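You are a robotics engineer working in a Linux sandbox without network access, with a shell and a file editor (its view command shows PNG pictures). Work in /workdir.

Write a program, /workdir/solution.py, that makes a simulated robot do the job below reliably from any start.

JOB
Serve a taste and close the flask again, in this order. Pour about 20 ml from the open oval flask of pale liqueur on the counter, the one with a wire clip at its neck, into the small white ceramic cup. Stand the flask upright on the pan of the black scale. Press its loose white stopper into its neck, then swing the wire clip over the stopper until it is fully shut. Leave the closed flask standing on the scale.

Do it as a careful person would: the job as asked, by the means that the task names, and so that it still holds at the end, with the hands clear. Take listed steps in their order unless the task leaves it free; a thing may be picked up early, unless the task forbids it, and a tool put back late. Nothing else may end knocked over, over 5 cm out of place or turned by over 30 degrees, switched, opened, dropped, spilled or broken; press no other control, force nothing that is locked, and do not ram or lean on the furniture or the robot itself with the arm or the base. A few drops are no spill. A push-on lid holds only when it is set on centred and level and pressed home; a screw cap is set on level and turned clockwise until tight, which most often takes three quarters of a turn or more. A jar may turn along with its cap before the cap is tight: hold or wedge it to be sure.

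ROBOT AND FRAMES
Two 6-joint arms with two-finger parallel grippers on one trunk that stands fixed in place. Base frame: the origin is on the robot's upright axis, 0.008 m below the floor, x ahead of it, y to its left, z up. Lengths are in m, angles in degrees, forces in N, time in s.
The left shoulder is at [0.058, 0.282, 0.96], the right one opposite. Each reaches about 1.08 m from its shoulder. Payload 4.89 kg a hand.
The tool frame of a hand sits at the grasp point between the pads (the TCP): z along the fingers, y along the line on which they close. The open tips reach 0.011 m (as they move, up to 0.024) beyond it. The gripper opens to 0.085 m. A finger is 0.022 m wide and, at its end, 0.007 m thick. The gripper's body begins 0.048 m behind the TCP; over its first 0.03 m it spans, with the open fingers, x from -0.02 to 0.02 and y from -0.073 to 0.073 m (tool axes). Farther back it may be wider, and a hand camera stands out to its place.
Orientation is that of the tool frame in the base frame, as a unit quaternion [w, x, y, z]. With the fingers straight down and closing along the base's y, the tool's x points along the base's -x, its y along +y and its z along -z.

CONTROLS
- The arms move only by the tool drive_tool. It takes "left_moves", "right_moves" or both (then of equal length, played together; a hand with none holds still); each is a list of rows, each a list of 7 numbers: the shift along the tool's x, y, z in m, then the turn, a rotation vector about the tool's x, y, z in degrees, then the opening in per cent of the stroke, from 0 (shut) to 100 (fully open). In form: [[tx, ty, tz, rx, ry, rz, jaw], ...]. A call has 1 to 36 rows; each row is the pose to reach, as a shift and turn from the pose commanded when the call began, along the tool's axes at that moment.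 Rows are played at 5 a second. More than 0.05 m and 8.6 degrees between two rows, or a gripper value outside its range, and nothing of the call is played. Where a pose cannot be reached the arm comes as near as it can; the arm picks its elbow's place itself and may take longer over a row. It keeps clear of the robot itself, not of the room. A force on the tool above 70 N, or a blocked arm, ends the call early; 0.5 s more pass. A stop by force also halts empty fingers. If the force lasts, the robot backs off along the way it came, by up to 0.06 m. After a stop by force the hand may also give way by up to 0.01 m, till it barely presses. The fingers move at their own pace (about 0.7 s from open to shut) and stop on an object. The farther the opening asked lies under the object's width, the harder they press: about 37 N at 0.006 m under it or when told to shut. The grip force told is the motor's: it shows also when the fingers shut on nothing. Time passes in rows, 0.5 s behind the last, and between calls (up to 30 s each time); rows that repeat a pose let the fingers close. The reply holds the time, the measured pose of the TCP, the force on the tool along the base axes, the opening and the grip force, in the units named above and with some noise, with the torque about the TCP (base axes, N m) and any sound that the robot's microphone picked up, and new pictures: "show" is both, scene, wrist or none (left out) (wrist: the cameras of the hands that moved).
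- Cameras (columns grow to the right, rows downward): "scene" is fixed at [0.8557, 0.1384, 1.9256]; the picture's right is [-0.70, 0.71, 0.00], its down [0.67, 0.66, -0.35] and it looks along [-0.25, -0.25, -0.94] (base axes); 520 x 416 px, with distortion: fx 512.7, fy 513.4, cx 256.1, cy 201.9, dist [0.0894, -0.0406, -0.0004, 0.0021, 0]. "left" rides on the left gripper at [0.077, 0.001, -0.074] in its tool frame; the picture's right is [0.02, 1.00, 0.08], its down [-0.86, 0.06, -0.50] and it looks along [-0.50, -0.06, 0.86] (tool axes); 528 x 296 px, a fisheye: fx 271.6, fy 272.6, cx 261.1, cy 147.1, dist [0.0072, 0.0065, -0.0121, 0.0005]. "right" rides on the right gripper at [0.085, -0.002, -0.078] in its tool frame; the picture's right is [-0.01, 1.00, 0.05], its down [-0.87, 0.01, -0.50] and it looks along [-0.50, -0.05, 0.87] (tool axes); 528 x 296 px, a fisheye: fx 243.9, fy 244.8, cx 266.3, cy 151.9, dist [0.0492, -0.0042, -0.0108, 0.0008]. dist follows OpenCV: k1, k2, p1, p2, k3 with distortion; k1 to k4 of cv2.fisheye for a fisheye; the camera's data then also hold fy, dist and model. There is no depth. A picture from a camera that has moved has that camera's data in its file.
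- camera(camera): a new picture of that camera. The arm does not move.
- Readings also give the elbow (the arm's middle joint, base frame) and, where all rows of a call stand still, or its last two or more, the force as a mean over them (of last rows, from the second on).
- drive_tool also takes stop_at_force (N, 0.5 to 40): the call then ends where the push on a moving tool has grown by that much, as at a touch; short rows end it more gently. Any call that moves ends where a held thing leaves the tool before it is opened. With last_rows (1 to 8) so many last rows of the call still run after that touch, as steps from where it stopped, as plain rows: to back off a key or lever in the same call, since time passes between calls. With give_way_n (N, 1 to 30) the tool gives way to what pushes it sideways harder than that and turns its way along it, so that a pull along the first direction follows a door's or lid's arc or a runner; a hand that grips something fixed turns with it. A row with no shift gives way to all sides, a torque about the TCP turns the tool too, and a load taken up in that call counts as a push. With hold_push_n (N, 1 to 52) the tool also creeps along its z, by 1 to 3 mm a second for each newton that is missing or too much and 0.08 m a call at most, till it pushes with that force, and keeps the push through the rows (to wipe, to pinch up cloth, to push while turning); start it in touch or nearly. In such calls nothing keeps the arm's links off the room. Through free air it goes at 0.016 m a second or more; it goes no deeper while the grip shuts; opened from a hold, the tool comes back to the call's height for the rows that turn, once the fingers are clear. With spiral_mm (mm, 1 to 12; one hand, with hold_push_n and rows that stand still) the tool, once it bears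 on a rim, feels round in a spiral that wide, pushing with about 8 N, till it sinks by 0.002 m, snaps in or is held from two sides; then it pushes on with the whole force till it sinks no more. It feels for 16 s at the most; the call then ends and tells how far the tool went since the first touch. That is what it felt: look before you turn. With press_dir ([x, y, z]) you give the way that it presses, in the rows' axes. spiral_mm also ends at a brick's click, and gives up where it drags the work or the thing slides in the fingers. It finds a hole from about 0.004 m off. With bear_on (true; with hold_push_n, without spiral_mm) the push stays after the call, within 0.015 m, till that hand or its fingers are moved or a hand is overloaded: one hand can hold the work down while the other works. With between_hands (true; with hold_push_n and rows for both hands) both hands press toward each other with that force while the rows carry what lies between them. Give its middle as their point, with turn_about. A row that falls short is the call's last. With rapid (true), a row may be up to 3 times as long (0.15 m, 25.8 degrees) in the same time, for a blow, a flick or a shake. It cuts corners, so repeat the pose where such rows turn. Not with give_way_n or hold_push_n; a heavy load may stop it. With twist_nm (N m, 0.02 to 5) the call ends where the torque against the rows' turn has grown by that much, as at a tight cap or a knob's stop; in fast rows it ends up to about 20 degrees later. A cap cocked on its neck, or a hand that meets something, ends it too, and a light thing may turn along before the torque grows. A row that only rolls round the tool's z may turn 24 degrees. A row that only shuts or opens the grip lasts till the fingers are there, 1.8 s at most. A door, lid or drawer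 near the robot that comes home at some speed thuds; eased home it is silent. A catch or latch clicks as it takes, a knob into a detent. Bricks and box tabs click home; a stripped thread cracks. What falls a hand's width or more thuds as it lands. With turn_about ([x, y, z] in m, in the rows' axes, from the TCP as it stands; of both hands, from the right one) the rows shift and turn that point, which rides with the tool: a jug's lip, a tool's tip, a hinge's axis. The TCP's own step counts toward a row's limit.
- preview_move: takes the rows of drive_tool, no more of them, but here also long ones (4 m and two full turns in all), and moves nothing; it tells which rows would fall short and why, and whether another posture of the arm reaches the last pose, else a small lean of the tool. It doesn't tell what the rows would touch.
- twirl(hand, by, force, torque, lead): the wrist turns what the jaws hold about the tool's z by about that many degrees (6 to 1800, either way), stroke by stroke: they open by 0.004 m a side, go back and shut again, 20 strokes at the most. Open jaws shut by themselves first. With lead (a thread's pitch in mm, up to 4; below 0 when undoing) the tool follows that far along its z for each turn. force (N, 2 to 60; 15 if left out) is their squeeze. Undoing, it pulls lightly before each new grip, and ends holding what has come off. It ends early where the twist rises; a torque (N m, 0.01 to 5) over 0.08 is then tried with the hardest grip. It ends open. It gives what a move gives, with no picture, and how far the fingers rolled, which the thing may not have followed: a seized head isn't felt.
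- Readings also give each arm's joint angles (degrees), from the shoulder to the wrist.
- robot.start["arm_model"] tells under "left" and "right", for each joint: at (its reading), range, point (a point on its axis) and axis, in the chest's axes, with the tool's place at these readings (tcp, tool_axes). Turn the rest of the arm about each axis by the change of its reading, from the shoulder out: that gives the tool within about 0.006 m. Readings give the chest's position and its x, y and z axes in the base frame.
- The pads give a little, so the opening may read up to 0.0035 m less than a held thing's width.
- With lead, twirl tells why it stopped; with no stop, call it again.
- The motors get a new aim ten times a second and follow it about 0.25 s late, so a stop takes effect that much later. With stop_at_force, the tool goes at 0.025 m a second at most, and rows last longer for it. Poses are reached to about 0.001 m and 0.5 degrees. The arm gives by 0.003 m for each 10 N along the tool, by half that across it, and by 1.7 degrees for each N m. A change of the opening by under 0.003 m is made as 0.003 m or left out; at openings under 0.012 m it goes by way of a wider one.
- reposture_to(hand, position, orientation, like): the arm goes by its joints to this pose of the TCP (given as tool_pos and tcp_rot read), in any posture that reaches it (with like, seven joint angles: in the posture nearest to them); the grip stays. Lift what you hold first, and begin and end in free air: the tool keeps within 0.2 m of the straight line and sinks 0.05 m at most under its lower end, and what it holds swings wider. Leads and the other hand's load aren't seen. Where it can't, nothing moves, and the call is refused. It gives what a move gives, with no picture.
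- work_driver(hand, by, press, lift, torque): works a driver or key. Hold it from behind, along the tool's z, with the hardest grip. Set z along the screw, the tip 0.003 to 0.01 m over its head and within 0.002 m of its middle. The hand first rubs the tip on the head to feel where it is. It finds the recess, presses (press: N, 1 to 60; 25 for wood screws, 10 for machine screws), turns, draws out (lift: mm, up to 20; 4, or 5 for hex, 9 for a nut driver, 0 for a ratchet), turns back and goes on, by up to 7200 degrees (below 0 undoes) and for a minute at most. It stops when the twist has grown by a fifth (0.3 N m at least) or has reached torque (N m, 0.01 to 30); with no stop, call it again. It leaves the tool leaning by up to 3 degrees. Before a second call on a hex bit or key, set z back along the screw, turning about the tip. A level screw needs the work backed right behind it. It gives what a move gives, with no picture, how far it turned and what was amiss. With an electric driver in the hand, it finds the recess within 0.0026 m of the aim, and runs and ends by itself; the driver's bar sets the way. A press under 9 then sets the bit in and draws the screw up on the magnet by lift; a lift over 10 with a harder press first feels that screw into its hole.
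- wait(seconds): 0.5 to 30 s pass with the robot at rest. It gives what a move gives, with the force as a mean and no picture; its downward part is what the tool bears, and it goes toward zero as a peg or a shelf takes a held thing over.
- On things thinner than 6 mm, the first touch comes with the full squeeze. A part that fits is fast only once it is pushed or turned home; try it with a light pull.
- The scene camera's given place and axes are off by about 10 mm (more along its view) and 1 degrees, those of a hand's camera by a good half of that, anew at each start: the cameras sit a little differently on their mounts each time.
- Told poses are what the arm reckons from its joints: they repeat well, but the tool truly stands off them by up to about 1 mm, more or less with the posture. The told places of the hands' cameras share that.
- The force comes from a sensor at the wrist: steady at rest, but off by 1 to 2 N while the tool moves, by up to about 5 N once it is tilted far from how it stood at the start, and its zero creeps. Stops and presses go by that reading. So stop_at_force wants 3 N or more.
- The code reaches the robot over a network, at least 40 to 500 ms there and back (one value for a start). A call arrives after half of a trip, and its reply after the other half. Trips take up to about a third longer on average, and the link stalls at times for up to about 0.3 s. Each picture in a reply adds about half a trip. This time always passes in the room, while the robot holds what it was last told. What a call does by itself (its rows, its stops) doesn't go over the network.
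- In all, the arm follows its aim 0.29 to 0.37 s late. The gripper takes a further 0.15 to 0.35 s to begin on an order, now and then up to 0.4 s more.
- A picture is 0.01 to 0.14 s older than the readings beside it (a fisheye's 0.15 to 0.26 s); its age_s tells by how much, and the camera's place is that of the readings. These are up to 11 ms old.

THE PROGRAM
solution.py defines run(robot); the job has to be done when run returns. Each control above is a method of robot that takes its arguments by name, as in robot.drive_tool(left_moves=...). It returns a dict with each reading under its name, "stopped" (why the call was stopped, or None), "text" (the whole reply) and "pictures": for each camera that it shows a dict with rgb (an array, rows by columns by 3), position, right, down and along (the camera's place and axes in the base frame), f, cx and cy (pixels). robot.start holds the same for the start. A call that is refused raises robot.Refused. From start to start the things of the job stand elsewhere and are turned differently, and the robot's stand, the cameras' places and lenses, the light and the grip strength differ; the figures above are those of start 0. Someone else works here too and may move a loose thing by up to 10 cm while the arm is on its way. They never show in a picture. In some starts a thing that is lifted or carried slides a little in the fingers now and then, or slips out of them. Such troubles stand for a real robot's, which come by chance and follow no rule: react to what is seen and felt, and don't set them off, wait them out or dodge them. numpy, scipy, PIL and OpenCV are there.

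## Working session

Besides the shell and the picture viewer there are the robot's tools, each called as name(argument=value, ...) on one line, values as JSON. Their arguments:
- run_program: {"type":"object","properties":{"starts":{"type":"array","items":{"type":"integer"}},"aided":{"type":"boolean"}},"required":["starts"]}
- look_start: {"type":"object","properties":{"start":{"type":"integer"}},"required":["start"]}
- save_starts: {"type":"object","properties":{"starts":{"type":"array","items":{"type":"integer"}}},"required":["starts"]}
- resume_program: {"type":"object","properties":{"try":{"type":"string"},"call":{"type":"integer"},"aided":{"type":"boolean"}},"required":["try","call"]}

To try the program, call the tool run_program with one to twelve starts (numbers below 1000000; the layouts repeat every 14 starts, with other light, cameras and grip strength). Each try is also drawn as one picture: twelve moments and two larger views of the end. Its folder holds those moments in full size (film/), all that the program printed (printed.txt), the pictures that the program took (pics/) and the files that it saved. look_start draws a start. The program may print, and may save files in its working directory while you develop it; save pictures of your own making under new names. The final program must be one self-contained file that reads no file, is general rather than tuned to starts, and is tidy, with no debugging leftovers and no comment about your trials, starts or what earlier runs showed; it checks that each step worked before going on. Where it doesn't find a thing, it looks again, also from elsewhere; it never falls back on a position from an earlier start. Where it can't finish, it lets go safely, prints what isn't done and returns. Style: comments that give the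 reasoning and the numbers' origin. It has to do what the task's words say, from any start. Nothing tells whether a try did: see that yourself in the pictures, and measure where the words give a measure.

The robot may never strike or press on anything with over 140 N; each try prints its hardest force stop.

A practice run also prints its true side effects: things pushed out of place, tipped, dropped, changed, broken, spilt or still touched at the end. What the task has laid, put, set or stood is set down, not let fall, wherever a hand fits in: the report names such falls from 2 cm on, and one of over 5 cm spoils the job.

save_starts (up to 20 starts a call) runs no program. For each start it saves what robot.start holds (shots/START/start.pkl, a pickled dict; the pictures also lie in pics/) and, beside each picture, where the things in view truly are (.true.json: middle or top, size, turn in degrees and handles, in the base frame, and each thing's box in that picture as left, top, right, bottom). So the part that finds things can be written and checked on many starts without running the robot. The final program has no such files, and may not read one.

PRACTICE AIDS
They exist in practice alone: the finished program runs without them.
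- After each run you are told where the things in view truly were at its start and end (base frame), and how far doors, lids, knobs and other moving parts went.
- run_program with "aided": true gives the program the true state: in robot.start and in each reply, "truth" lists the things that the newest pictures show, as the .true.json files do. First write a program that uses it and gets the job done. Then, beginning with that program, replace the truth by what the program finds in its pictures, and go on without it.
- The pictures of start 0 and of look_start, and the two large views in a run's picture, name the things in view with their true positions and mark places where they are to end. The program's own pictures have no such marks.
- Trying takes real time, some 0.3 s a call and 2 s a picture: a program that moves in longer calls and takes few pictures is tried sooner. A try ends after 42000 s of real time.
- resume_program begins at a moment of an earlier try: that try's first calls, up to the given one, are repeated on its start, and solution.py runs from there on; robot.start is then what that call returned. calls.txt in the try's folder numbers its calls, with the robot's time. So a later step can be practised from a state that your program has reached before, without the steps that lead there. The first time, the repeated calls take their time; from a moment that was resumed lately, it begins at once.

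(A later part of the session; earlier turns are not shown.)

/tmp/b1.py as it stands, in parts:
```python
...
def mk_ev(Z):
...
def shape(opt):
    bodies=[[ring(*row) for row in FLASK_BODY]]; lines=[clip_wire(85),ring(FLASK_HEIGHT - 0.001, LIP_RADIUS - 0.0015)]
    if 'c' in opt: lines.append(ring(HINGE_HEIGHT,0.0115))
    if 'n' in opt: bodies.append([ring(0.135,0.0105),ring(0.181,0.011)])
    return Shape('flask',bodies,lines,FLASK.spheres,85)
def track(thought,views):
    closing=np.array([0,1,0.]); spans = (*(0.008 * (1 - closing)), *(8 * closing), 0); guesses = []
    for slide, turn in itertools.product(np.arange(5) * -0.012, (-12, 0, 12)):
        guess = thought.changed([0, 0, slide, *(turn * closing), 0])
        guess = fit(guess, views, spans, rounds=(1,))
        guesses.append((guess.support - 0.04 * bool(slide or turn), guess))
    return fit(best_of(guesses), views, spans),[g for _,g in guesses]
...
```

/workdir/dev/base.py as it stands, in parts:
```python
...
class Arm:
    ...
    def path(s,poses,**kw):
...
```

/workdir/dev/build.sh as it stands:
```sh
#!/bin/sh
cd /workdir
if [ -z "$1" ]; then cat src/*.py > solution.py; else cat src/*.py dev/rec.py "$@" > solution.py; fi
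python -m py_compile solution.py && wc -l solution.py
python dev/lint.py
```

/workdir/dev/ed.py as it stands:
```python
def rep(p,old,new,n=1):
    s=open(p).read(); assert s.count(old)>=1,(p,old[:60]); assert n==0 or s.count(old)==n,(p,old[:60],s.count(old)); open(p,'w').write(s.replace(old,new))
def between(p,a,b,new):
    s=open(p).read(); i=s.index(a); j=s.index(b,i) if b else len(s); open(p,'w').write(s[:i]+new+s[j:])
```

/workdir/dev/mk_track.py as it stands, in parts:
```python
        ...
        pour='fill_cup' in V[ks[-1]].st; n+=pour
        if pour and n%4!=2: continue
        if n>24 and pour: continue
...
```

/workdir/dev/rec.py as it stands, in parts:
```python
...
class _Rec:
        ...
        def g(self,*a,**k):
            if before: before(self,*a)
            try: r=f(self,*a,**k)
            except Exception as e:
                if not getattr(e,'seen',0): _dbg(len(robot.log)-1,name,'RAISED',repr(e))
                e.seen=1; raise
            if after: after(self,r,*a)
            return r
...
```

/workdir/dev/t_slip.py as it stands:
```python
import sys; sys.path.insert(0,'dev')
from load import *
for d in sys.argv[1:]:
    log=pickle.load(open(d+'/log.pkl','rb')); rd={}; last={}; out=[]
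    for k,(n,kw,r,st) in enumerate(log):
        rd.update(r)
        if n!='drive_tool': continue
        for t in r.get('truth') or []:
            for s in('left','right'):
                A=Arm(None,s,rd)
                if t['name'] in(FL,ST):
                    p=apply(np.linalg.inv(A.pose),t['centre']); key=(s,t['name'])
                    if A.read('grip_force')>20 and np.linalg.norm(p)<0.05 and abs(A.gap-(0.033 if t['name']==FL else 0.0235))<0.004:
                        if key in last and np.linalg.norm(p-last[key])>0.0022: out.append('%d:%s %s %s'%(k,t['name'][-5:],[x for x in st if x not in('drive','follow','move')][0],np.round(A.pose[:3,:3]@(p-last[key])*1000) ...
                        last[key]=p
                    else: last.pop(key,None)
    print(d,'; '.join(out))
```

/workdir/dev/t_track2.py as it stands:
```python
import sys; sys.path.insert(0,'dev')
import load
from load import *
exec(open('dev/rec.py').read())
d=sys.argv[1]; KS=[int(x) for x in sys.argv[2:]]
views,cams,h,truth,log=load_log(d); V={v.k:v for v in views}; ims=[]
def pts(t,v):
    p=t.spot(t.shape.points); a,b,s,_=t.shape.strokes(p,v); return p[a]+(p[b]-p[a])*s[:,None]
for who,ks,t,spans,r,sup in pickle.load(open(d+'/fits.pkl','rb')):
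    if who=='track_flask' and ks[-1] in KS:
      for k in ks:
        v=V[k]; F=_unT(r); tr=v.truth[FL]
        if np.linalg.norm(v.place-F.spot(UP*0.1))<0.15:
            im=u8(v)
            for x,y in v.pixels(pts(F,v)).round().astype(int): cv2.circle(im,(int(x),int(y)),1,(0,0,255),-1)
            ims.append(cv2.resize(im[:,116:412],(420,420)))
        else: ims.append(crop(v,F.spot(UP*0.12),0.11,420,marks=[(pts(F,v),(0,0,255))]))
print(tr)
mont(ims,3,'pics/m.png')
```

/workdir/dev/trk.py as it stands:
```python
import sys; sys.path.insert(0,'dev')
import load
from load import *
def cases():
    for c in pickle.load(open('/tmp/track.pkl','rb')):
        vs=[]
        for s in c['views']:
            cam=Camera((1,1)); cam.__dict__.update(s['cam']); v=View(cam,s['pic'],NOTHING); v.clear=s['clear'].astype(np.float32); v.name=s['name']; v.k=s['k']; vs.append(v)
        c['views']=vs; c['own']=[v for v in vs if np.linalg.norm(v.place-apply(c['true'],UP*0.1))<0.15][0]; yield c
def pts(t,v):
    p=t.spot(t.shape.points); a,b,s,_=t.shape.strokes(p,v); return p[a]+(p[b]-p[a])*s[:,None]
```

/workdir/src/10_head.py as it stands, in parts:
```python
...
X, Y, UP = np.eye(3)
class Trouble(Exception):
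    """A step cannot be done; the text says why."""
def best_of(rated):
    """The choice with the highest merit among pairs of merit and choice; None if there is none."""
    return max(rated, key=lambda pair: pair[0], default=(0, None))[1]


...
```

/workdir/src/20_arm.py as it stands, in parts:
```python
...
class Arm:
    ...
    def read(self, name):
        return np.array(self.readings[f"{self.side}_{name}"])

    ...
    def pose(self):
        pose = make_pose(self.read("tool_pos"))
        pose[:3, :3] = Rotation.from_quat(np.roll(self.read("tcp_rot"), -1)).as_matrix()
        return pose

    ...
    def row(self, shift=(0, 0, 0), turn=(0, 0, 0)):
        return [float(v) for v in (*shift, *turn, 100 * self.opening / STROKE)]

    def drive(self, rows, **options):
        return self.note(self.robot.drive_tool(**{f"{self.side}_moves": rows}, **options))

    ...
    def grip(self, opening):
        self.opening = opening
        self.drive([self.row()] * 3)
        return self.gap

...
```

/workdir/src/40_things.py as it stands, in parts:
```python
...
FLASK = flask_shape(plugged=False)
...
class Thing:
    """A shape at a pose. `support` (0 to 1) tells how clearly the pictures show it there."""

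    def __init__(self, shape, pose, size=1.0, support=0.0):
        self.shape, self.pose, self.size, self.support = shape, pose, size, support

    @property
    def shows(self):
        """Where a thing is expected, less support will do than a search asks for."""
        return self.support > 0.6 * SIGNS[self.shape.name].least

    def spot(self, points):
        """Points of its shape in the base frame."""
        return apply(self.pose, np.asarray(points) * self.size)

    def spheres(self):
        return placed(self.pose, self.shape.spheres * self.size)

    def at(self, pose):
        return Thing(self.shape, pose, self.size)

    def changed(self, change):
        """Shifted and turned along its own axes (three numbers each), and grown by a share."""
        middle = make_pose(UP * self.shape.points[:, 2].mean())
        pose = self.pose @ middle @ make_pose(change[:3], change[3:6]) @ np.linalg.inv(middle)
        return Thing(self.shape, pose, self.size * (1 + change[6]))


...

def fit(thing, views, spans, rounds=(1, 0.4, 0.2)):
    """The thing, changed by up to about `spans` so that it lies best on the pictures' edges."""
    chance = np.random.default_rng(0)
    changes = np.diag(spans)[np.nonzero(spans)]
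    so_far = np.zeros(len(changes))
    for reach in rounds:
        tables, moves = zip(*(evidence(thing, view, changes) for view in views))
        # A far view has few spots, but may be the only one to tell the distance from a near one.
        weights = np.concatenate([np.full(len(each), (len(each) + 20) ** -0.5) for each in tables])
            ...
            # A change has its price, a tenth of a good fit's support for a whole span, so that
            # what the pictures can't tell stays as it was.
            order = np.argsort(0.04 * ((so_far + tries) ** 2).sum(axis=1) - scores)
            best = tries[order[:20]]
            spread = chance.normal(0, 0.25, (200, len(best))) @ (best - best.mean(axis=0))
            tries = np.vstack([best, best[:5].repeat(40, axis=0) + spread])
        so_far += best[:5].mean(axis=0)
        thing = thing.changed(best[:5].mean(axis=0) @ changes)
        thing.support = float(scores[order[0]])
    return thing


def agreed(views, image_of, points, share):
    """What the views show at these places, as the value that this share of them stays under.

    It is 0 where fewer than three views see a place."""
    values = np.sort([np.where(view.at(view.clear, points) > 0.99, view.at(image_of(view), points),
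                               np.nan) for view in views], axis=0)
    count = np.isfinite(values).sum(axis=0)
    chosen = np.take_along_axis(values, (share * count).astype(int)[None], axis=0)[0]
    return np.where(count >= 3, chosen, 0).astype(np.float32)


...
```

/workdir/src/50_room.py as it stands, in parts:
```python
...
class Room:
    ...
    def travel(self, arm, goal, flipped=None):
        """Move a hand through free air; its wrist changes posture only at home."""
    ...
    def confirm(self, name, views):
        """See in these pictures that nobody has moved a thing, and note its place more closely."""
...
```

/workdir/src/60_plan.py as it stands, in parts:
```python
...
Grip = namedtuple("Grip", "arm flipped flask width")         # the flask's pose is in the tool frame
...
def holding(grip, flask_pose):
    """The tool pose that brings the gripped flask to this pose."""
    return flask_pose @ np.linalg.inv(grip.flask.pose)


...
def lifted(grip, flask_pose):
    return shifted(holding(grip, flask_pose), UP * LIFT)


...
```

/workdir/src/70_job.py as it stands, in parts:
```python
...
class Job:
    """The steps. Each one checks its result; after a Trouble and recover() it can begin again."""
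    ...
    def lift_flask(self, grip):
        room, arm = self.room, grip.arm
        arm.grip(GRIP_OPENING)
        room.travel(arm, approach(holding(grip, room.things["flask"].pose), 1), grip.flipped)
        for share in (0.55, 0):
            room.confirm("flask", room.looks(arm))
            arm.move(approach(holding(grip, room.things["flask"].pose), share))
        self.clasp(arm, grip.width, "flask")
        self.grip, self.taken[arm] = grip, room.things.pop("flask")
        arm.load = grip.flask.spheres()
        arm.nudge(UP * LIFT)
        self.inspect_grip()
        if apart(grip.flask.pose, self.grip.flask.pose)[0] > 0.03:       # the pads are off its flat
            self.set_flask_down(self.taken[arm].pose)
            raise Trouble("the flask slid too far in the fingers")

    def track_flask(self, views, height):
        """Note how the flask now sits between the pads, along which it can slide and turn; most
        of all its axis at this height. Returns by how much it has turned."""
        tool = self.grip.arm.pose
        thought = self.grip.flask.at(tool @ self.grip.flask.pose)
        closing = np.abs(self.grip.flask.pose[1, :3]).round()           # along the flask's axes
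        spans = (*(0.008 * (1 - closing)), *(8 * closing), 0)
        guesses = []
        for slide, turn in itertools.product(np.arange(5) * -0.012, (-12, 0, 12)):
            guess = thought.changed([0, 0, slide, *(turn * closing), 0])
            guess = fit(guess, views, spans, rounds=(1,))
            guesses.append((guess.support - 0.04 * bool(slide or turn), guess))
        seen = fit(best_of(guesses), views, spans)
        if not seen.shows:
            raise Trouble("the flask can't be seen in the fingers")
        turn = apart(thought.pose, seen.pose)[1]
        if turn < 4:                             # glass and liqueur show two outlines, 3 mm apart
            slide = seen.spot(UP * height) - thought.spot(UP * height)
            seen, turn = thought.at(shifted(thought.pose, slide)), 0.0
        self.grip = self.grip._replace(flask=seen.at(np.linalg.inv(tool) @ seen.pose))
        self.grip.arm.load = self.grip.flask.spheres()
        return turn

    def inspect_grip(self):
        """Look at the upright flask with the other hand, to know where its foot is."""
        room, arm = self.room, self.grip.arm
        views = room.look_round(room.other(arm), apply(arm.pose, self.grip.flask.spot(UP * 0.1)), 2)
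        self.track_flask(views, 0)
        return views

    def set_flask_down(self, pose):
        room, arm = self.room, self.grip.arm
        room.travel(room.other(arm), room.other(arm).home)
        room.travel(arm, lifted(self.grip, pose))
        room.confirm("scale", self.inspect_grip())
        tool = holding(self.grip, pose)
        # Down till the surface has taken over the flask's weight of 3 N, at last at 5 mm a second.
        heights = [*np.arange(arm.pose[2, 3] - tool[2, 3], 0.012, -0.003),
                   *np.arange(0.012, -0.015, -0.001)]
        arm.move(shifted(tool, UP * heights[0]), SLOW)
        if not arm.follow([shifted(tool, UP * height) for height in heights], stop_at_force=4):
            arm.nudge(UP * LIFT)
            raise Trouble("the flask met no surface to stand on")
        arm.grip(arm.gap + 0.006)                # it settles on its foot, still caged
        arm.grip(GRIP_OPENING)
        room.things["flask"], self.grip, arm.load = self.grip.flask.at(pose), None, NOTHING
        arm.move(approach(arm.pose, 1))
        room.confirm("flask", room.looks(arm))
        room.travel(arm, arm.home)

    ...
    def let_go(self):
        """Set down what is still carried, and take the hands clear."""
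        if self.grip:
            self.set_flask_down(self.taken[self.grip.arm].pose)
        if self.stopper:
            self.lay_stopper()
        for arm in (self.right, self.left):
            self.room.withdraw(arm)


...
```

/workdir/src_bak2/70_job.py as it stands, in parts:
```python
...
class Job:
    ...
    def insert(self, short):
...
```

run_program(starts=[58,61,62,64,67,69], aided=true)

```text
start 58: the program ran to its end; ended at 1208 s after 450 calls; force stops 0; side effects: none; picture: runs/032_start58/film.png
truly, at the start (base frame, m): large clip top flask middle [0.811, -0.103, 0.949], turned -110.0 degrees; ceramic tasting cup middle [0.676, 0.021, 0.888], turned -44.0 degrees; kitchen scale pan top [0.796, -0.368, 0.876], turned -99.0 degrees; wire clip middle [0.786, -0.095, 1.017], turned to 85.0 degrees (shut 0.0, open 85.0); kitchen scale tare button middle [0.684, -0.405, 0.877], slid to -0.0 (shut 0.0, open 0.002)
truly, at the end (base frame, m): large clip top flask middle [0.77, -0.335, 0.967], turned 141.0 degrees; ceramic tasting cup middle [0.676, 0.021, 0.888], turned -44.0 degrees; kitchen scale pan top [0.796, -0.368, 0.876], turned -99.0 degrees; wire clip middle [0.77, -0.335, 1.058], turned to 0.0 degrees (shut 0.0, open 85.0); bottle stopper middle [0.77, -0.335, 1.061], turned -127.0 degrees; kitchen scale tare button middle [0.684, -0.405, 0.877], slid to -0.0 (shut 0.0, open 0.002); kitchen scale middle [0.778, -0.365, 0.867], turned -99.0 degrees
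truly, parts that move: wire clip turns from 0 (shut) to 85 (open) degrees: 85 at the start, -0 to 85 on the way, 0 at the end; kitchen scale tare button slides from 0 (shut) to 2 (open) mm: -0 at the start, -0 to -0 on the way, -0 at the end; top base unit drawer slides from 0 (shut) to 475 (open) mm: 0 at the start, 0 to 0 on the way, 0 at the end; second base unit drawer slides from 0 (shut) to 475 (open) mm: 0 at the start, 0 to 0 on the way, 0 at the end; second top base unit drawer slides from 0 (shut) to 475 (open) mm: 0 at the start, 0 to 0 on the way, 0 at the end; second second base unit drawer slides from 0 (shut) to 475 (open) mm: 0 at the start, 0 to 0 on the way, 0 at the end; third base unit drawer slides from 0 (shut) to 475 (open) mm: 0 at the start, 0 to 0 on the way, 0 at the end
Trouble: the flask is not where it was.
Trouble: the cup is not where it was.
Trouble: the stopper is not where it was.
Trouble: test drop.
The stopper has slipped out of the fingers.
Done: the cup holds about 19 ml, and the closed flask is on the scale.

start 61: the program ran to its end; ended at 978 s after 405 calls; force stops 0; side effects: none; picture: runs/032_start61/film.png
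truly, at the start (base frame, m): large clip top flask middle [0.746, 0.111, 0.948], turned 113.0 degrees; ceramic tasting cup middle [0.712, 0.303, 0.886], turned 45.0 degrees; kitchen scale pan top [0.886, -0.159, 0.875], turned -70.0 degrees; wire clip middle [0.77, 0.121, 1.015], turned to 85.0 degrees (shut 0.0, open 85.0)
truly, at the end (base frame, m): large clip top flask middle [0.86, -0.141, 0.966], turned 146.0 degrees; ceramic tasting cup middle [0.712, 0.303, 0.886], turned 45.0 degrees; kitchen scale pan top [0.886, -0.159, 0.875], turned -70.0 degrees; wire clip middle [0.86, -0.141, 1.057], turned to 0.0 degrees (shut 0.0, open 85.0); bottle stopper middle [0.86, -0.141, 1.06], turned 140.0 degrees
truly, parts that move: wire clip turns from 0 (shut) to 85 (open) degrees: 85 at the start, -0 to 85 on the way, 0 at the end; top base unit drawer slides from 0 (shut) to 475 (open) mm: 0 at the start, 0 to 0 on the way, 0 at the end; kitchen scale tare button slides from 0 (shut) to 2 (open) mm: -0 at the start, -0 to -0 on the way, -0 at the end; second base unit drawer slides from 0 (shut) to 475 (open) mm: 0 at the start, 0 to 0 on the way, 0 at the end
Trouble: the flask is not where it was.
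Trouble: the cup is not where it was.
Trouble: the stopper is not where it was.
Trouble: test drop.
The stopper has slipped out of the fingers.
Done: the cup holds about 20 ml, and the closed flask is on the scale.

start 62: the program ran to its end; ended at 1232 s after 459 calls; force stops 0; side effects: none; picture: runs/032_start62/film.png
truly, at the start (base frame, m): large clip top flask middle [0.778, 0.259, 0.936], turned 66.0 degrees; ceramic tasting cup middle [0.805, 0.381, 0.874], turned -30.0 degrees; kitchen scale pan top [0.843, -0.099, 0.863], turned -73.0 degrees; wire clip middle [0.802, 0.249, 1.003], turned to 85.0 degrees (shut 0.0, open 85.0)
truly, at the end (base frame, m): large clip top flask middle [0.839, -0.102, 0.954], turned -33.0 degrees; ceramic tasting cup middle [0.805, 0.381, 0.874], turned -30.0 degrees; kitchen scale pan top [0.843, -0.099, 0.863], turned -73.0 degrees; wire clip middle [0.839, -0.102, 1.045], turned to 0.0 degrees (shut 0.0, open 85.0); bottle stopper middle [0.839, -0.102, 1.048], turned 177.0 degrees
truly, parts that move: wire clip turns from 0 (shut) to 85 (open) degrees: 85 at the start, 0 to 85 on the way, 0 at the end; top base unit drawer slides from 0 (shut) to 475 (open) mm: 0 at the start, 0 to 0 on the way, 0 at the end; kitchen scale tare button slides from 0 (shut) to 2 (open) mm: -0 at the start, -0 to -0 on the way, -0 at the end; second top base unit drawer slides from 0 (shut) to 475 (open) mm: 0 at the start, 0 to 0 on the way, 0 at the end; second base unit drawer slides from 0 (shut) to 475 (open) mm: 0 at the start, 0 to 0 on the way, 0 at the end
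Trouble: the flask is not where it was.
Trouble: the cup is not where it was.
Trouble: the stopper is not where it was.
Trouble: test drop.
The stopper has slipped out of the fingers.
Done: the cup holds about 19 ml, and the closed flask is on the scale.

start 64: the program ran to its end; ended at 1146 s after 449 calls; force stops 0; side effects: none; picture: runs/032_start64/film.png
truly, at the start (base frame, m): large clip top flask middle [0.741, 0.129, 0.949], turned 17.0 degrees; ceramic tasting cup middle [0.763, 0.278, 0.887], turned -180.0 degrees; kitchen scale pan top [0.891, -0.091, 0.876], turned -80.0 degrees; wire clip middle [0.748, 0.105, 1.016], turned to 85.0 degrees (shut 0.0, open 85.0)
truly, at the end (base frame, m): large clip top flask middle [0.886, -0.096, 0.967], turned -33.0 degrees; ceramic tasting cup middle [0.763, 0.278, 0.887], turned -180.0 degrees; kitchen scale pan top [0.891, -0.091, 0.876], turned -80.0 degrees; wire clip middle [0.886, -0.096, 1.058], turned to 0.0 degrees (shut 0.0, open 85.0)
truly, parts that move: wire clip turns from 0 (shut) to 85 (open) degrees: 85 at the start, -0 to 85 on the way, 0 at the end; top base unit drawer slides from 0 (shut) to 475 (open) mm: 0 at the start, 0 to 0 on the way, 0 at the end; kitchen scale tare button slides from 0 (shut) to 2 (open) mm: -0 at the start, -0 to -0 on the way, -0 at the end; second top base unit drawer slides from 0 (shut) to 475 (open) mm: 0 at the start, 0 to 0 on the way, 0 at the end; second base unit drawer slides from 0 (shut) to 475 (open) mm: 0 at the start, 0 to 0 on the way, 0 at the end
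Trouble: the flask is not where it was.
Trouble: the cup is not where it was.
Trouble: the stopper is not where it was.
Trouble: test drop.
The stopper has slipped out of the fingers.
Done: the cup holds about 21 ml, and the closed flask is on the scale.

start 67: the program ran to its end; ended at 616 s after 230 calls; force stops 0; side effects: spilled 23 ml or g; spilled 12 ml, which were soaked up; stock clip is still touched; something was spilt; picture: runs/032_start67/film.png
truly, at the start (base frame, m): large clip top flask middle [0.804, 0.036, 0.949], turned -66.0 degrees; ceramic tasting cup middle [0.693, 0.247, 0.887], turned 76.0 degrees; kitchen scale pan top [0.836, -0.115, 0.876], turned -67.0 degrees; wire clip middle [0.781, 0.026, 1.016], turned to 85.0 degrees (shut 0.0, open 85.0)
truly, at the end (base frame, m): large clip top flask middle [0.799, 0.093, 1.046], turned -23.0 degrees; ceramic tasting cup middle [0.693, 0.247, 0.887], turned 76.0 degrees; kitchen scale pan top [0.836, -0.115, 0.876], turned -67.0 degrees; wire clip middle [0.813, 0.06, 1.108], turned to 85.0 degrees (shut 0.0, open 85.0); bottle stopper middle [0.731, 0.016, 0.867], turned -122.0 degrees; certificate card middle [0.899, 0.137, 0.858], its own corners [[0.85, 0.192, 0.858], [0.873, 0.067, 0.858], [0.948, 0.081, 0.858], [0.925, 0.206, 0.858]], 100% lying open; certificate card middle [0.863, 0.273, 0.858], its own corners [[0.825, 0.337, 0.858], [0.826, 0.21, 0.858], [0.902, 0.21, 0.858], [0.901, 0.337, 0.858]], 100% lying open; kitchen scale middle [0.82, -0.122, 0.867], turned -67.0 degrees; ink pad middle [1.059, 0.042, 0.866], turned -72.0 degrees; top base unit drawer middle [0.768, 0.217, 0.743], slid to 0.0 (shut 0.0, open 0.475); kitchen scale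 tare button middle [0.763, -0.207, 0.877], slid to -0.0 (shut 0.0, open 0.002); rubber stamp middle [1.139, 0.163, 0.897], turned -48.0 degrees; box lid middle [1.107, 0.321, 0.955], turned -135.0 degrees; gift box middle [1.107, 0.321, 0.907], turned -135.0 degrees; lemon sweets bag middle [1.208, 0.078, 0.957], turned -86.0 degrees; second base unit drawer middle [0.768, 0.217, 0.609], slid to 0.0 (shut 0.0, open 0.475)
truly, parts that move: wire clip turns from 0 (shut) to 85 (open) degrees: 85 at the start, 85 to 85 on the way, 85 at the end; top base unit drawer slides from 0 (shut) to 475 (open) mm: 0 at the start, 0 to 0 on the way, 0 at the end; kitchen scale tare button slides from 0 (shut) to 2 (open) mm: -0 at the start, -0 to -0 on the way, -0 at the end; second top base unit drawer slides from 0 (shut) to 475 (open) mm: 0 at the start, 0 to 0 on the way, 0 at the end; second base unit drawer slides from 0 (shut) to 475 (open) mm: 0 at the start, 0 to 0 on the way, 0 at the end
Trouble: the flask is not where it was.
Trouble: the cup is not where it was.
Trouble: the cup is not where it was.
Trouble: the cup is not where it was.
Trouble: the flask can't be seen in the fingers.
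Trouble: the flask can't be seen in the fingers.
Trouble: the flask can't be seen in the fingers.
Trouble: the flask can't be seen in the fingers.
Trouble: the flask can't be seen in the fingers.
Trouble: the flask can't be seen in the fingers.
Trouble: the flask can't be seen in the fingers.
Trouble: the flask can't be seen in the fingers.
Trouble: the left hand finds no free way.
Not done: standing the flask on the scale, pressing the stopper in, shutting the clip, leaving the closed flask.

start 69: the program ran to its end; ended at 967 s after 369 calls; force stops 0; side effects: none; picture: runs/032_start69/film.png
truly, at the start (base frame, m): large clip top flask middle [0.755, 0.12, 0.948], turned -26.0 degrees; ceramic tasting cup middle [0.806, 0.212, 0.887], turned -100.0 degrees; kitchen scale pan top [0.914, -0.108, 0.875], turned -68.0 degrees; wire clip middle [0.743, 0.097, 1.016], turned to 85.0 degrees (shut 0.0, open 85.0)
truly, at the end (base frame, m): large clip top flask middle [0.911, -0.112, 0.966], turned -32.0 degrees; ceramic tasting cup middle [0.806, 0.212, 0.887], turned -100.0 degrees; kitchen scale pan top [0.914, -0.108, 0.875], turned -68.0 degrees; wire clip middle [0.911, -0.112, 1.057], turned to 0.0 degrees (shut 0.0, open 85.0)
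truly, parts that move: wire clip turns from 0 (shut) to 85 (open) degrees: 85 at the start, -0 to 85 on the way, 0 at the end; top base unit drawer slides from 0 (shut) to 475 (open) mm: 0 at the start, 0 to 0 on the way, 0 at the end; kitchen scale tare button slides from 0 (shut) to 2 (open) mm: -0 at the start, -0 to -0 on the way, -0 at the end; second top base unit drawer slides from 0 (shut) to 475 (open) mm: 0 at the start, 0 to 0 on the way, 0 at the end; second base unit drawer slides from 0 (shut) to 475 (open) mm: 0 at the start, 0 to 0 on the way, 0 at the end; second second base unit drawer slides from 0 (shut) to 475 (open) mm: 0 at the start, 0 to 0 on the way, 0 at the end
Trouble: the flask is not where it was.
Trouble: the cup is not where it was.
Trouble: the stopper is not where it was.
Trouble: test drop.
The stopper has slipped out of the fingers.
Done: the cup holds about 22 ml, and the closed flask is on the scale.
```

```bash
cd /workdir && export OMP_NUM_THREADS=1; python dev/t_slip.py runs/032* | cut -c1-300; sed -n 8,70p runs/032_start67/debug.txt | cut -c1-110; grep -h " lie " runs/032*/debug.txt | cut -c1-50 | tr '\n' ';'
```

```text
runs/032_start58 
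runs/032_start61 
runs/032_start62 
runs/032_start64 
runs/032_start67 174:flask travel [-2  1 -6]
runs/032_start69 
33 pour RAISED Trouble('the flask is not where it was')
33 STEP recover
47 find flask sup 0.34 size 0.987 err [-0.9 -0.5 -1.1] tilt 0.0/0 yaw 1.7
47 STEP pour
51 confirm flask sup 0.26 moved 1.7 1.2 err [ 0.6 -1.3 -1.1] tilt 0.0/0 yaw 2.9
54 confirm flask sup 0.24 moved 1.0 1.5 err [ 1.3 -2.  -1.1] tilt 0.0/0 yaw 1.4
64 track_flask flask sup 0.29 moved 0.1 0.0 err [ 0.6 -1.2 -0.9] tilt 1.2/0 yaw 1.6
71 confirm cup sup 0.03 moved 4.2 0.0 err [ 59.1 -22.3   0.1] tilt 0.0/0
71 pour RAISED Trouble('the cup is not where it was')
71 STEP recover
88 find cup sup 0.49 size 1.000 err [-0.7 -0.3  0.1] tilt 0.0/0
88 STEP pour
95 confirm cup sup 0.58 moved 1.2 0.0 err [-0.1 -1.4  0.1] tilt 0.0/0
96 cup 0.0 tilt 0.3
96 STEP fill_cup
99 cup 0.0 tilt 55.8
99 track_flask flask sup 0.44 moved 1.1 0.5 err [ 2.1 -0.2  0.3] tilt 55.6/56
102 cup 0.0 tilt 60.0
102 track_flask flask sup 0.37 moved 0.0 0.0 err [ 2.6  0.2 -0.3] tilt 59.6/60
105 cup 0.0 tilt 64.1
105 track_flask flask sup 0.32 moved 0.0 0.0 err [2.1 0.2 0.1] tilt 63.8/64
108 cup 0.0 tilt 68.2
108 track_flask flask sup 0.28 moved 0.0 0.0 err [ 2.9 -0.5  0. ] tilt 68.0/68
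111 cup 0.0 tilt 70.5
111 track_flask flask sup 0.25 moved 0.1 0.0 err [ 2.1 -1.   0. ] tilt 70.2/70
114 cup 0.0 tilt 72.4
114 track_flask flask sup 0.23 moved 0.1 0.0 err [ 1.6 -1.2 -0.5] tilt 72.1/72
117 cup 0.0 tilt 74.3
117 track_flask flask sup 0.24 moved 1.7 0.7 err [ 2.3 -1.8 -0.5] tilt 73.6/74
120 cup 0.0 tilt 76.2
120 track_flask flask sup 0.31 moved 1.7 0.6 err [-0.9 -0.1  0.3] tilt 76.8/76
123 cup 0.0 tilt 78.5
123 track_flask flask sup 0.39 moved 0.8 0.7 err [-27.8 -32.5  -8.7] tilt 72.9/78
126 cup 0.0 tilt 78.6
126 track_flask flask sup 0.18 moved 0.8 0.2 err [-46.  -35.9  -5.6] tilt 74.3/85
129 read_cup RAISED Trouble('the cup is not where it was')
131 STEP recover
149 find cup sup 0.27 size 1.000 err [-0.6 -1.2  0.1] tilt 0.0/0
149 STEP pour
154 confirm cup sup 0.37 moved 1.4 0.0 err [-0.   0.   0.1] tilt 0.0/0
155 cup 21.9 tilt 0.3
155 STEP fill_cup
158 read_cup RAISED Trouble('the cup is not where it was')
160 STEP recover
173 find cup sup 0.26 size 1.002 err [-0.8 -0.5  0.2] tilt 0.0/0
173 STEP pour
173 STEP stand
180 track_flask flask sup 0.12 moved 1.2 1.5 err [-22.6   8.2 -74.2] tilt 3.6/22 yaw 2.9
180 stand RAISED Trouble("the flask can't be seen in the fingers")
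180 STEP recover
181 STEP stand
187 track_flask flask sup 0.11 moved 1.0 0.1 err [-21.5   7.9 -64.6] tilt 3.2/22 yaw 2.9
187 stand RAISED Trouble("the flask can't be seen in the fingers")
187 STEP recover
188 STEP stand
194 track_flask flask sup 0.11 moved 1.2 1.5 err [-22.4   8.1 -73.7] tilt 3.3/22 yaw 2.9
194 stand RAISED Trouble("the flask can't be seen in the fingers")
194 STEP recover
195 STEP stand
201 track_flask flask sup 0.10 moved 1.7 0.4 err [-23.3   8.5 -77.6] tilt 5.5/22 yaw 2.9
201 stand RAISED Trouble("the flask can't be seen in the fingers")
201 STEP recover
202 STEP stand
221 lie 0 yaw 2 sup 0.54 true 0 [0.784, -0.177, 0.;252 lie 0 yaw 0 sup 0.54 true 0 [0.784, -0.177, 0.;288 lie 180 yaw 0 sup 0.43 true 180 [0.732, -0.247;311 lie 90 yaw 60 sup 0.36 true 90 [0.718, -0.105,;334 lie 0 yaw 3 sup 0.52 true 0 [0.72, -0.102, 0.8;186 lie 0 yaw -0 sup 0.53 true 0 [0.864, 0.011, 0.;212 lie 0 yaw -0 sup 0.54 true 0 [0.864, 0.011, 0.;248 lie 180 yaw 0 sup 0.39 true 180 [0.78, 0.012, ;272 lie 90 yaw 102 sup 0.41 true 90 [0.748, 0.116,;296 lie 0 yaw 0 sup 0.49 true 0 [0.757, 0.115, 0.8;219 lie 0 yaw 1 sup 0.50 true 0 [0.859, 0.067, 0.8;246 lie 0 yaw 0 sup 0.51 true 0 [0.859, 0.067, 0.8;283 lie 180 yaw 4 sup 0.44 true 180 [0.814, 0.094,;308 lie 90 yaw -30 sup 0.44 true 90 [0.794, 0.14, ;334 lie 49 yaw -26 sup 0.40 true 52 [0.8, 0.141, 0;360 lie 0 yaw 2 sup 0.54 true 0 [0.798, 0.141, 0.8;185 lie 0 yaw 0 sup 0.55 true 0 [0.87, 0.112, 0.86;214 lie 0 yaw 0 sup 0.54 true 0 [0.87, 0.112, 0.86;255 lie 180 yaw 1 sup 0.45 true 180 [0.836, 0.086,;280 lie 90 yaw 90 sup 0.41 true 90 [0.758, 0.115, ;304 lie 49 yaw 58 sup 0.42 true 49 [0.767, 0.118, ;328 lie 0 yaw 0 sup 0.51 true 0 [0.76, 0.121, 0.86;180 lie 0 yaw -0 sup 0.51 true 0 [0.782, -0.004, 0;207 lie 0 yaw 2 sup 0.51 true 0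 [0.782, -0.004, 0.;244 lie 180 yaw 2 sup 0.43 true 180 [0.68, -0.102,;269 lie 90 yaw 87 sup 0.39 true 90 [0.786, 0.035, ;294 lie 0 yaw -1 sup 0.49 true 0 [0.781, 0.034, 0.;
```

```bash
cd /workdir && export OMP_NUM_THREADS=1 && sed -i 's/mont(ims,3,/mont(ims,2,/; s/^print(tr)//' dev/t_track2.py && python dev/t_track2.py runs/032_start67 120 123
```

```text
(no output)
```

View /workdir/pics/m.png

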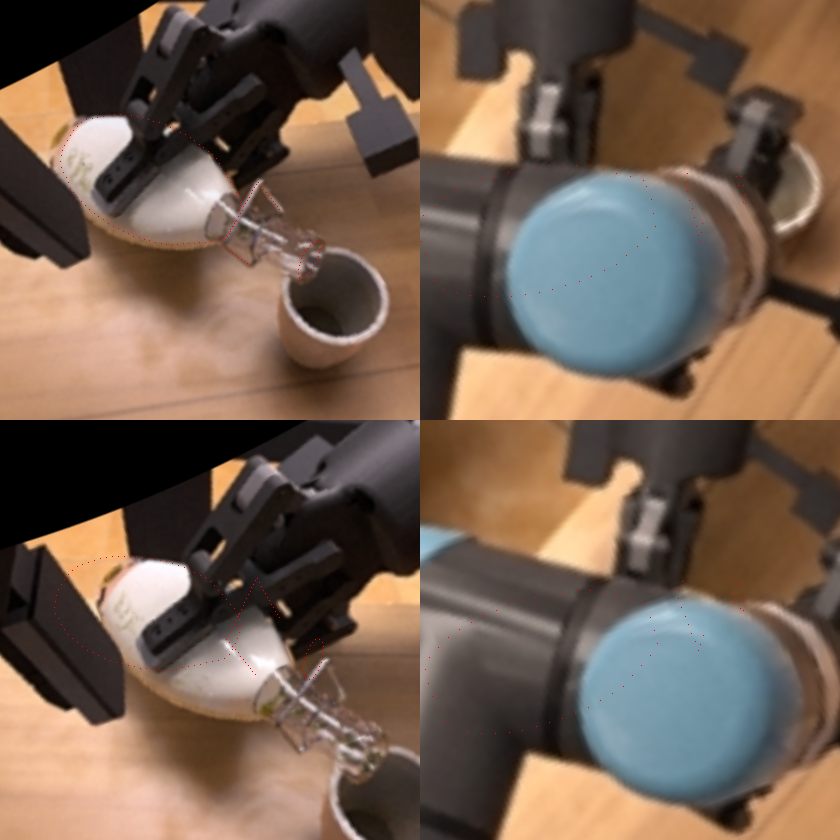

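```bash
cd /workdir && export OMP_NUM_THREADS=1 && sed -i 's/if pour and n%4!=2: continue/if pour and n%2 and "031" in d: continue/; s/^print(len(out),sum(o\[.pour.\] for o in out),np.round(\[o\[.res.\] for o in out\],1));/out=[o for o in out if o["res"]<2.5]; print(len(out),sum(o["pour"] for o in out));/' dev/mk_track.py && python dev/mk_track.py runs/031* runs/032* runs/030_start44 && cat > /tmp/b2.py <<'EOF'
import sys; sys.path.insert(0,'dev')
src=open('/tmp/b1.py').read(); exec(src[:src.index('def track(')])
s=open('src/40_things.py').read(); f=s[s.index('def fit('):s.index('def agreed(')].replace("        thing.support = float(scores[order[0]])","        thing.support = float(scores[order[0]]); thing.w=weights.sum()")
exec(f,load.__dict__); fit=load.fit; Thing.w=0
C=list(cases())
for spec in sys.argv[1:]:
    opt,Z=spec.split(':'); load.evidence=mk_ev(float(Z)); S=shape(opt); rng=np.random.default_rng(1); R=[]; t0=time.time()
    for i,c in enumerate(C):
        if not c['pour']: continue
        T=Thing(S,c['true'],1.0); H=UP*0.182; vs=c['views']
        if 'O' in opt and c['own'] is None: continue
        vs=vs[:1]+([c['own']] if 'O' in opt else [])+([v for v in vs if v.name=='scene'] if 'S' in opt else [])
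        spans=(.008,0,.008,0,8,0,0); G=[]; down=-T.pose[2,:3]*(1,0,1) if 'g' in opt else -UP
        for slide,turn in itertools.product(np.arange(5)*0.012,(-12,0,12)):
            G.append(fit(T.changed([*(down*slide),0,turn,0,0]),vs,spans,rounds=(1,)))
        good=G[1]; bad=[g for g in G if np.linalg.norm(g.spot(H)-T.spot(H))>0.008]
        if not bad: continue
        R.append([max(g.support*g.w**p for g in bad)/(good.support*good.w**p) for p in(0,1,2)])
    v=np.array(R); print(spec,len(v),' | '.join('p%d med %.2f 90%% %.2f top %s'%(p,np.median(v[:,p]),np.percentile(v[:,p],90),np.round(np.sort(v[:,p])[-4:],2)) for p in range(3)),'t %.0f'%(time.time()-t0),flush=True)
EOF
sed -i "s/<0.15\]\[0\]; yield c/<0.125]; c['own']=c['own'][0] if c['own'] and len(vs)>2 else None; yield c/" dev/trk.py
(python /tmp/b2.py W:0 g:0 S:0 O:0 gOS:0.15 > /tmp/o1 &  python /tmp/b2.py gS:0 O:0.15 OS:0.15 cO:0.15 > /tmp/o2; wait); cat /tmp/o1 /tmp/o2
```

```text
261 202
W:0 202 p0 med 0.62 90% 0.87 top [1.18 1.22 1.36 1.59] | p1 med 0.53 90% 0.69 top [0.78 0.83 0.86 0.92] | p2 med 0.51 90% 0.68 top [0.77 0.78 0.78 0.91] t 14
g:0 202 p0 med 0.56 90% 0.73 top [0.87 0.87 0.89 0.99] | p1 med 0.55 90% 0.72 top [0.82 0.82 0.86 0.89] | p2 med 0.55 90% 0.73 top [0.83 0.85 0.85 0.92] t 15
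S:0 202 p0 med 0.58 90% 0.74 top [0.95 1.05 1.12 1.22] | p1 med 0.54 90% 0.68 top [0.76 0.77 0.79 0.79] | p2 med 0.53 90% 0.69 top [0.76 0.76 0.78 0.79] t 23
O:0 102 p0 med 0.61 90% 0.84 top [0.95 0.95 1.11 1.2 ] | p1 med 0.55 90% 0.74 top [0.82 0.82 0.92 0.93] | p2 med 0.53 90% 0.75 top [0.79 0.8  0.84 1.04] t 25
gOS:0.15 102 p0 med 0.56 90% 0.67 top [0.77 0.77 0.85 1.  ] | p1 med 0.54 90% 0.69 top [0.74 0.75 0.87 0.95] | p2 med 0.53 90% 0.69 top [0.74 0.74 0.89 0.91] t 36bash:  8397 Killed                     python /tmp/b2.py gS:0 O:0.15 OS:0.15 cO:0.15 > /tmp/o2
```

```bash
cd /workdir && export OMP_NUM_THREADS=1 && cat > /tmp/ed4.py <<'EOF'
import sys; sys.path.insert(0,'dev')
from ed import *
J='src/70_job.py'; T='src/40_things.py'
rep(T,'''    """A shape at a pose. `support` (0 to 1) tells how clearly the pictures show it there."""

    def __init__(self, shape, pose, size=1.0, support=0.0):
        self.shape, self.pose, self.size, self.support = shape, pose, size, support
''','''    """A shape at a pose. After a fit, `support` (0 to 1) tells how clearly the pictures show it
    there. A few spots can match by chance, so `proof` also grows with the root of their number."""

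    def __init__(self, shape, pose, size=1.0):
        self.shape, self.pose, self.size = shape, pose, size
        self.support = self.proof = 0.0
''')
rep(T,'''        thing.support = float(scores[order[0]])
''','''        thing.support, thing.proof = scores[order[0]], scores[order[0]] * weights.sum()
''')
between(J,'        guesses = []\n','        seen = fit(best_of(guesses)','''        downhill, guesses = -thought.pose[2, :3] * (1 - closing), []
        for slide, turn in itertools.product(np.arange(-1, 5) * 0.012, range(-24, 25, 12)):
            guess = thought.changed([*(slide * downhill), *(turn * closing), 0])
            guess = fit(guess, views, spans, rounds=(1,))
            # Most often it hasn't moved. A wrong guess has about half the proof of a right one.
            guesses.append((guess.proof * (0.85 if slide or turn else 1), guess))
''')
EOF
python /tmp/ed4.py; cat > /tmp/b3.py <<'EOF'
import sys; sys.path.insert(0,'dev')
from trk import *
seed=int(sys.argv[1]); rng=np.random.default_rng(seed); R={0:[],1:[]}; t0=time.time()
for i,c in enumerate(cases()):
    T=Thing(FLASK,c['true'],1.0); H=0.182 if c['pour'] else 0; vs=[v for v in c['views'] if v is not c['own']]
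    down=-T.pose[2,:3]*(1,0,1); big=rng.random()<0.5
    th=T.changed([*(-down*rng.uniform(0,0.04)*big+rng.uniform(-.003,.003,3)*(1,0,1)),0,rng.uniform(-15,15)*big,0,0])
    job=Job.__new__(Job); job.grip=Grip(SimpleNamespace(pose=np.eye(4)@th.pose),0,th.at(np.eye(4)),0)
    try: job.track_flask(vs,H); F=job.grip.flask.at(th.pose@job.grip.flask.pose); e=np.linalg.norm(F.spot(UP*H)-T.spot(UP*H))*1000
    except Trouble: e=99
    R[c['pour']].append(e)
    if e>5: print(c['d'],vs[0].k,c['pour'],big,'%.1f'%e)
for k in(1,0): v=np.array(R[k]); print(k,len(v),'med %.1f 90%% %.1f max %.1f'%(np.median(v),np.percentile(v,90),v.max()),time.time()-t0)
EOF
(python /tmp/b3.py 1 > /tmp/o1 & python /tmp/b3.py 2 > /tmp/o2; wait); cat /tmp/o1 /tmp/o2
```

```text
Still running in the background as job /tmp/bash_jobs.1000/0a475f9715ea (pid 8416).
```

```bash
cat /tmp/o1 /tmp/o2; free -m; ps aux --sort=-%mem | head -6 | cut -c1-200; ls -la /tmp/track.pkl; df -h /workdir /tmp | tail -2
```

```text
runs/032_start67 175 False True 8.5
runs/032_start67 182 False True 9.0
runs/032_start67 196 False True 10.6
runs/032_start67 203 False True 8.0
runs/032_start67 210 False False 9.0
runs/032_start67 217 False True 10.1
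runs/032_start67 224 False False 9.8
1 202 med 1.2 90% 2.4 max 5.0 615.1095037460327
0 59 med 1.3 90% 8.1 max 10.6 615.1096746921539
               total        used        free      shared  buff/cache   available
Mem:            3984         298        3759          13         102        3686
Swap:              0           0           0
USER       PID %CPU %MEM    VSZ   RSS TTY      STAT START   TIME COMMAND
root         1  0.2  0.3  66124 13652 ?        S<Ll Jan04   3:13 /process_api --firecracker-init --addr 0.0.0.0:2024 --max-ws-buffer-size 32768 --block-local-connections --log-vsock-port 5002 --contro
agent     8449  0.0  0.1   7112  4184 ?        R    07:09   0:00 ps aux --sort=-%mem
agent      449  0.0  0.0   6192  3664 ?        Ss   Jan04   0:00 bash /dev/fd/3
agent     8443  0.0  0.0   6192  3440 ?        S    07:09   0:00 bash /dev/fd/3
-rw-r--r-- 1 agent agent 507439771 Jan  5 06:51 /tmp/track.pkl
/dev/vda        252G  6.5G   75G   8% /
/dev/vda        252G  6.5G   75G   8% /
```

```bash
cd /workdir && export OMP_NUM_THREADS=1 && cat > /tmp/ed5.py <<'EOF'
import sys; sys.path.insert(0,'dev')
from ed import *
J='src/70_job.py'
rep(J,'''            self.set_flask_down(self.taken[arm].pose)
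            raise Trouble("the flask slid''','''            self.lower_flask(self.taken[arm].pose)
            raise Trouble("the flask slid''')
rep(J,'''        room.confirm("scale", self.inspect_grip())
        tool = holding(self.grip, pose)
''','''        room.confirm("scale", self.inspect_grip())
        self.lower_flask(pose)

    def lower_flask(self, pose):
        room, arm, tool = self.room, self.grip.arm, holding(self.grip, pose)
''')
rep(J,'''        if self.grip:
            self.set_flask_down(self.taken[self.grip.arm].pose)
''','''        if self.grip:
            pose = self.taken[self.grip.arm].pose
            self.room.travel(self.grip.arm, lifted(self.grip, pose))
            self.lower_flask(pose)
''')
EOF
python /tmp/ed5.py; grep -n "def track_flask" -A28 src/70_job.py; cat > dev/x_push.py <<'EOF'
def run(robot):
    job=Job(robot); arm=job.right; arm.opening=0.0; arm.force()
    for force in (20,45):
        r=arm.drive([arm.row()] * 8, hold_push_n=force, press_dir=(-arm.pose[2, :3]).tolist())
        print(r.get('heard'),r['stopped'],r['right_force'],r['right_tool_pos'],r['time_s'],[(t['centre'],t['tilt']) for t in r['truth'] if t['name']==_ST])
EOF
dev/build.sh dev/x_push.py; sed -n 180,184p runs/031_start51/calls.txt | cut -c1-150
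```

```text
63:    def track_flask(self, views, height):
64-        """Note how the flask now sits between the pads, along which it can slide and turn; most
65-        of all its axis at this height. Returns by how much it has turned."""
66-        tool = self.grip.arm.pose
67-        thought = self.grip.flask.at(tool @ self.grip.flask.pose)
68-        closing = np.abs(self.grip.flask.pose[1, :3]).round()           # along the flask's axes
69-        spans = (*(0.008 * (1 - closing)), *(8 * closing), 0)
70-        downhill, guesses = -thought.pose[2, :3] * (1 - closing), []
71-        for slide, turn in itertools.product(np.arange(-1, 5) * 0.012, range(-24, 25, 12)):
72-            guess = thought.changed([*(slide * downhill), *(turn * closing), 0])
73-            guess = fit(guess, views, spans, rounds=(1,))
74-            # Most often it hasn't moved. A wrong guess has about half the proof of a right one.
75-            guesses.append((guess.proof * (0.85 if slide or turn else 1), guess))
76-        seen = fit(best_of(guesses), views, spans)
77-        if not seen.shows:
78-            raise Trouble("the flask can't be seen in the fingers")
79-        turn = apart(thought.pose, seen.pose)[1]
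80-        if turn < 4:                             # glass and liqueur show two outlines, 3 mm apart
81-            slide = seen.spot(UP * height) - thought.spot(UP * height)
82-            seen, turn = thought.at(shifted(thought.pose, slide)), 0.0
83-        self.grip = self.grip._replace(flask=seen.at(np.linalg.inv(tool) @ seen.pose))
84-        self.grip.arm.load = self.grip.flask.spheres()
85-        return turn
86-
87-    def inspect_grip(self):
88-        """Look at the upright flask with the other hand, to know where its foot is."""
89-        room, arm = self.room, self.grip.arm
90-        views = room.look_round(room.other(arm), apply(arm.pose, self.grip.flask.spot(UP * 0.1)), 2)
91-        self.track_flask(views, 0)
1906 solution.py
12 long lines
180 411.9 s drive_tool
181 430.3 s drive_tool
182 447.5 s drive_tool
183 449.9 s drive_tool
184 451.9 s drive_tool
```

resume_program(try="031_start51", call=181, aided=true)

```text
start 51: the program ran to its end; ended at 437 s after 3 calls; force stops 0; side effects: stock clip is still touched; stock clip/cap is still touched; picture: runs/033_start51/film.png
truly, at the start (base frame, m): large clip top flask middle [0.775, -0.03, 0.951], turned -138.0 degrees; ceramic tasting cup middle [0.765, 0.093, 0.889], turned 79.0 degrees; kitchen scale pan top [0.852, -0.265, 0.878], turned -80.0 degrees; wire clip middle [0.758, -0.011, 1.018], turned to 85.0 degrees (shut 0.0, open 85.0)
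truly, at the end (base frame, m): large clip top flask middle [0.844, -0.26, 0.969], turned 144.0 degrees; ceramic tasting cup middle [0.765, 0.093, 0.889], turned 79.0 degrees; wire clip middle [0.859, -0.24, 1.036], turned to 85.0 degrees (shut 0.0, open 85.0); bottle stopper middle [0.844, -0.26, 1.062], turned -45.0 degrees; kitchen scale middle [0.834, -0.268, 0.869], turned -80.0 degrees; kitchen scale tare button middle [0.759, -0.337, 0.879], slid to -0.0 (shut 0.0, open 0.002); funnel middle [0.884, -0.446, 0.922], turned -24.0 degrees; certificate card middle [0.984, -0.038, 0.86], its own corners [[0.948, 0.027, 0.86], [0.945, -0.1, 0.86], [1.021, -0.103, 0.86], [1.024, 0.024, 0.86]], 100% lying open; ink pad middle [1.134, -0.182, 0.868], turned -84.0 degrees; second top base unit drawer middle [0.818, -0.478, 0.745], slid to 0.0 (shut 0.0, open 0.475); screw cap middle [0.869, -0.589, 1.019], turned -41.0 degrees; empty refill bottle middle [0.869, -0.589, 0.942], turned -41.0 degrees; measuring jug middle [1.085, -0.544, 0.932], turned 144.0 degrees; top base unit drawer middle [0.873, 0.069, 0.745], slid to 0.0 (shut 0.0, open 0.475); certificate card middle [0.979, 0.103, 0.86], its own corners [[0.954, 0.173, 0.86], [0.928, 0.049, 0.86], [1.003, 0.034, 0.86], [1.029, 0.158, 0.86]], 100% lying open; lemon sweets bag middle [1.223, -0.412, 0.973], turned -72.0 degrees
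truly, parts that move: wire clip turns from 0 (shut) to 85 (open) degrees: 85 at the start, 85 to 85 on the way, 85 at the end; top base unit drawer slides from 0 (shut) to 475 (open) mm: 0 at the start, 0 to 0 on the way, 0 at the end; kitchen scale tare button slides from 0 (shut) to 2 (open) mm: -0 at the start, -0 to -0 on the way, -0 at the end; second base unit drawer slides from 0 (shut) to 475 (open) mm: 0 at the start, 0 to 0 on the way, 0 at the end; second top base unit drawer slides from 0 (shut) to 475 (open) mm: 0 at the start, 0 to 0 on the way, 0 at the end; second second base unit drawer slides from 0 (shut) to 475 (open) mm: 0 at the start, 0 to 0 on the way, 0 at the end
snap None [-0.2, 1.5, 19.3] [0.842, -0.2635, 1.0818] 434.3 [([0.845, -0.26, 1.063], 1)]
None None [1.8, 2.3, 45.5] [0.8407, -0.264, 1.081] 436.8 [([0.844, -0.26, 1.062], 1)]
```

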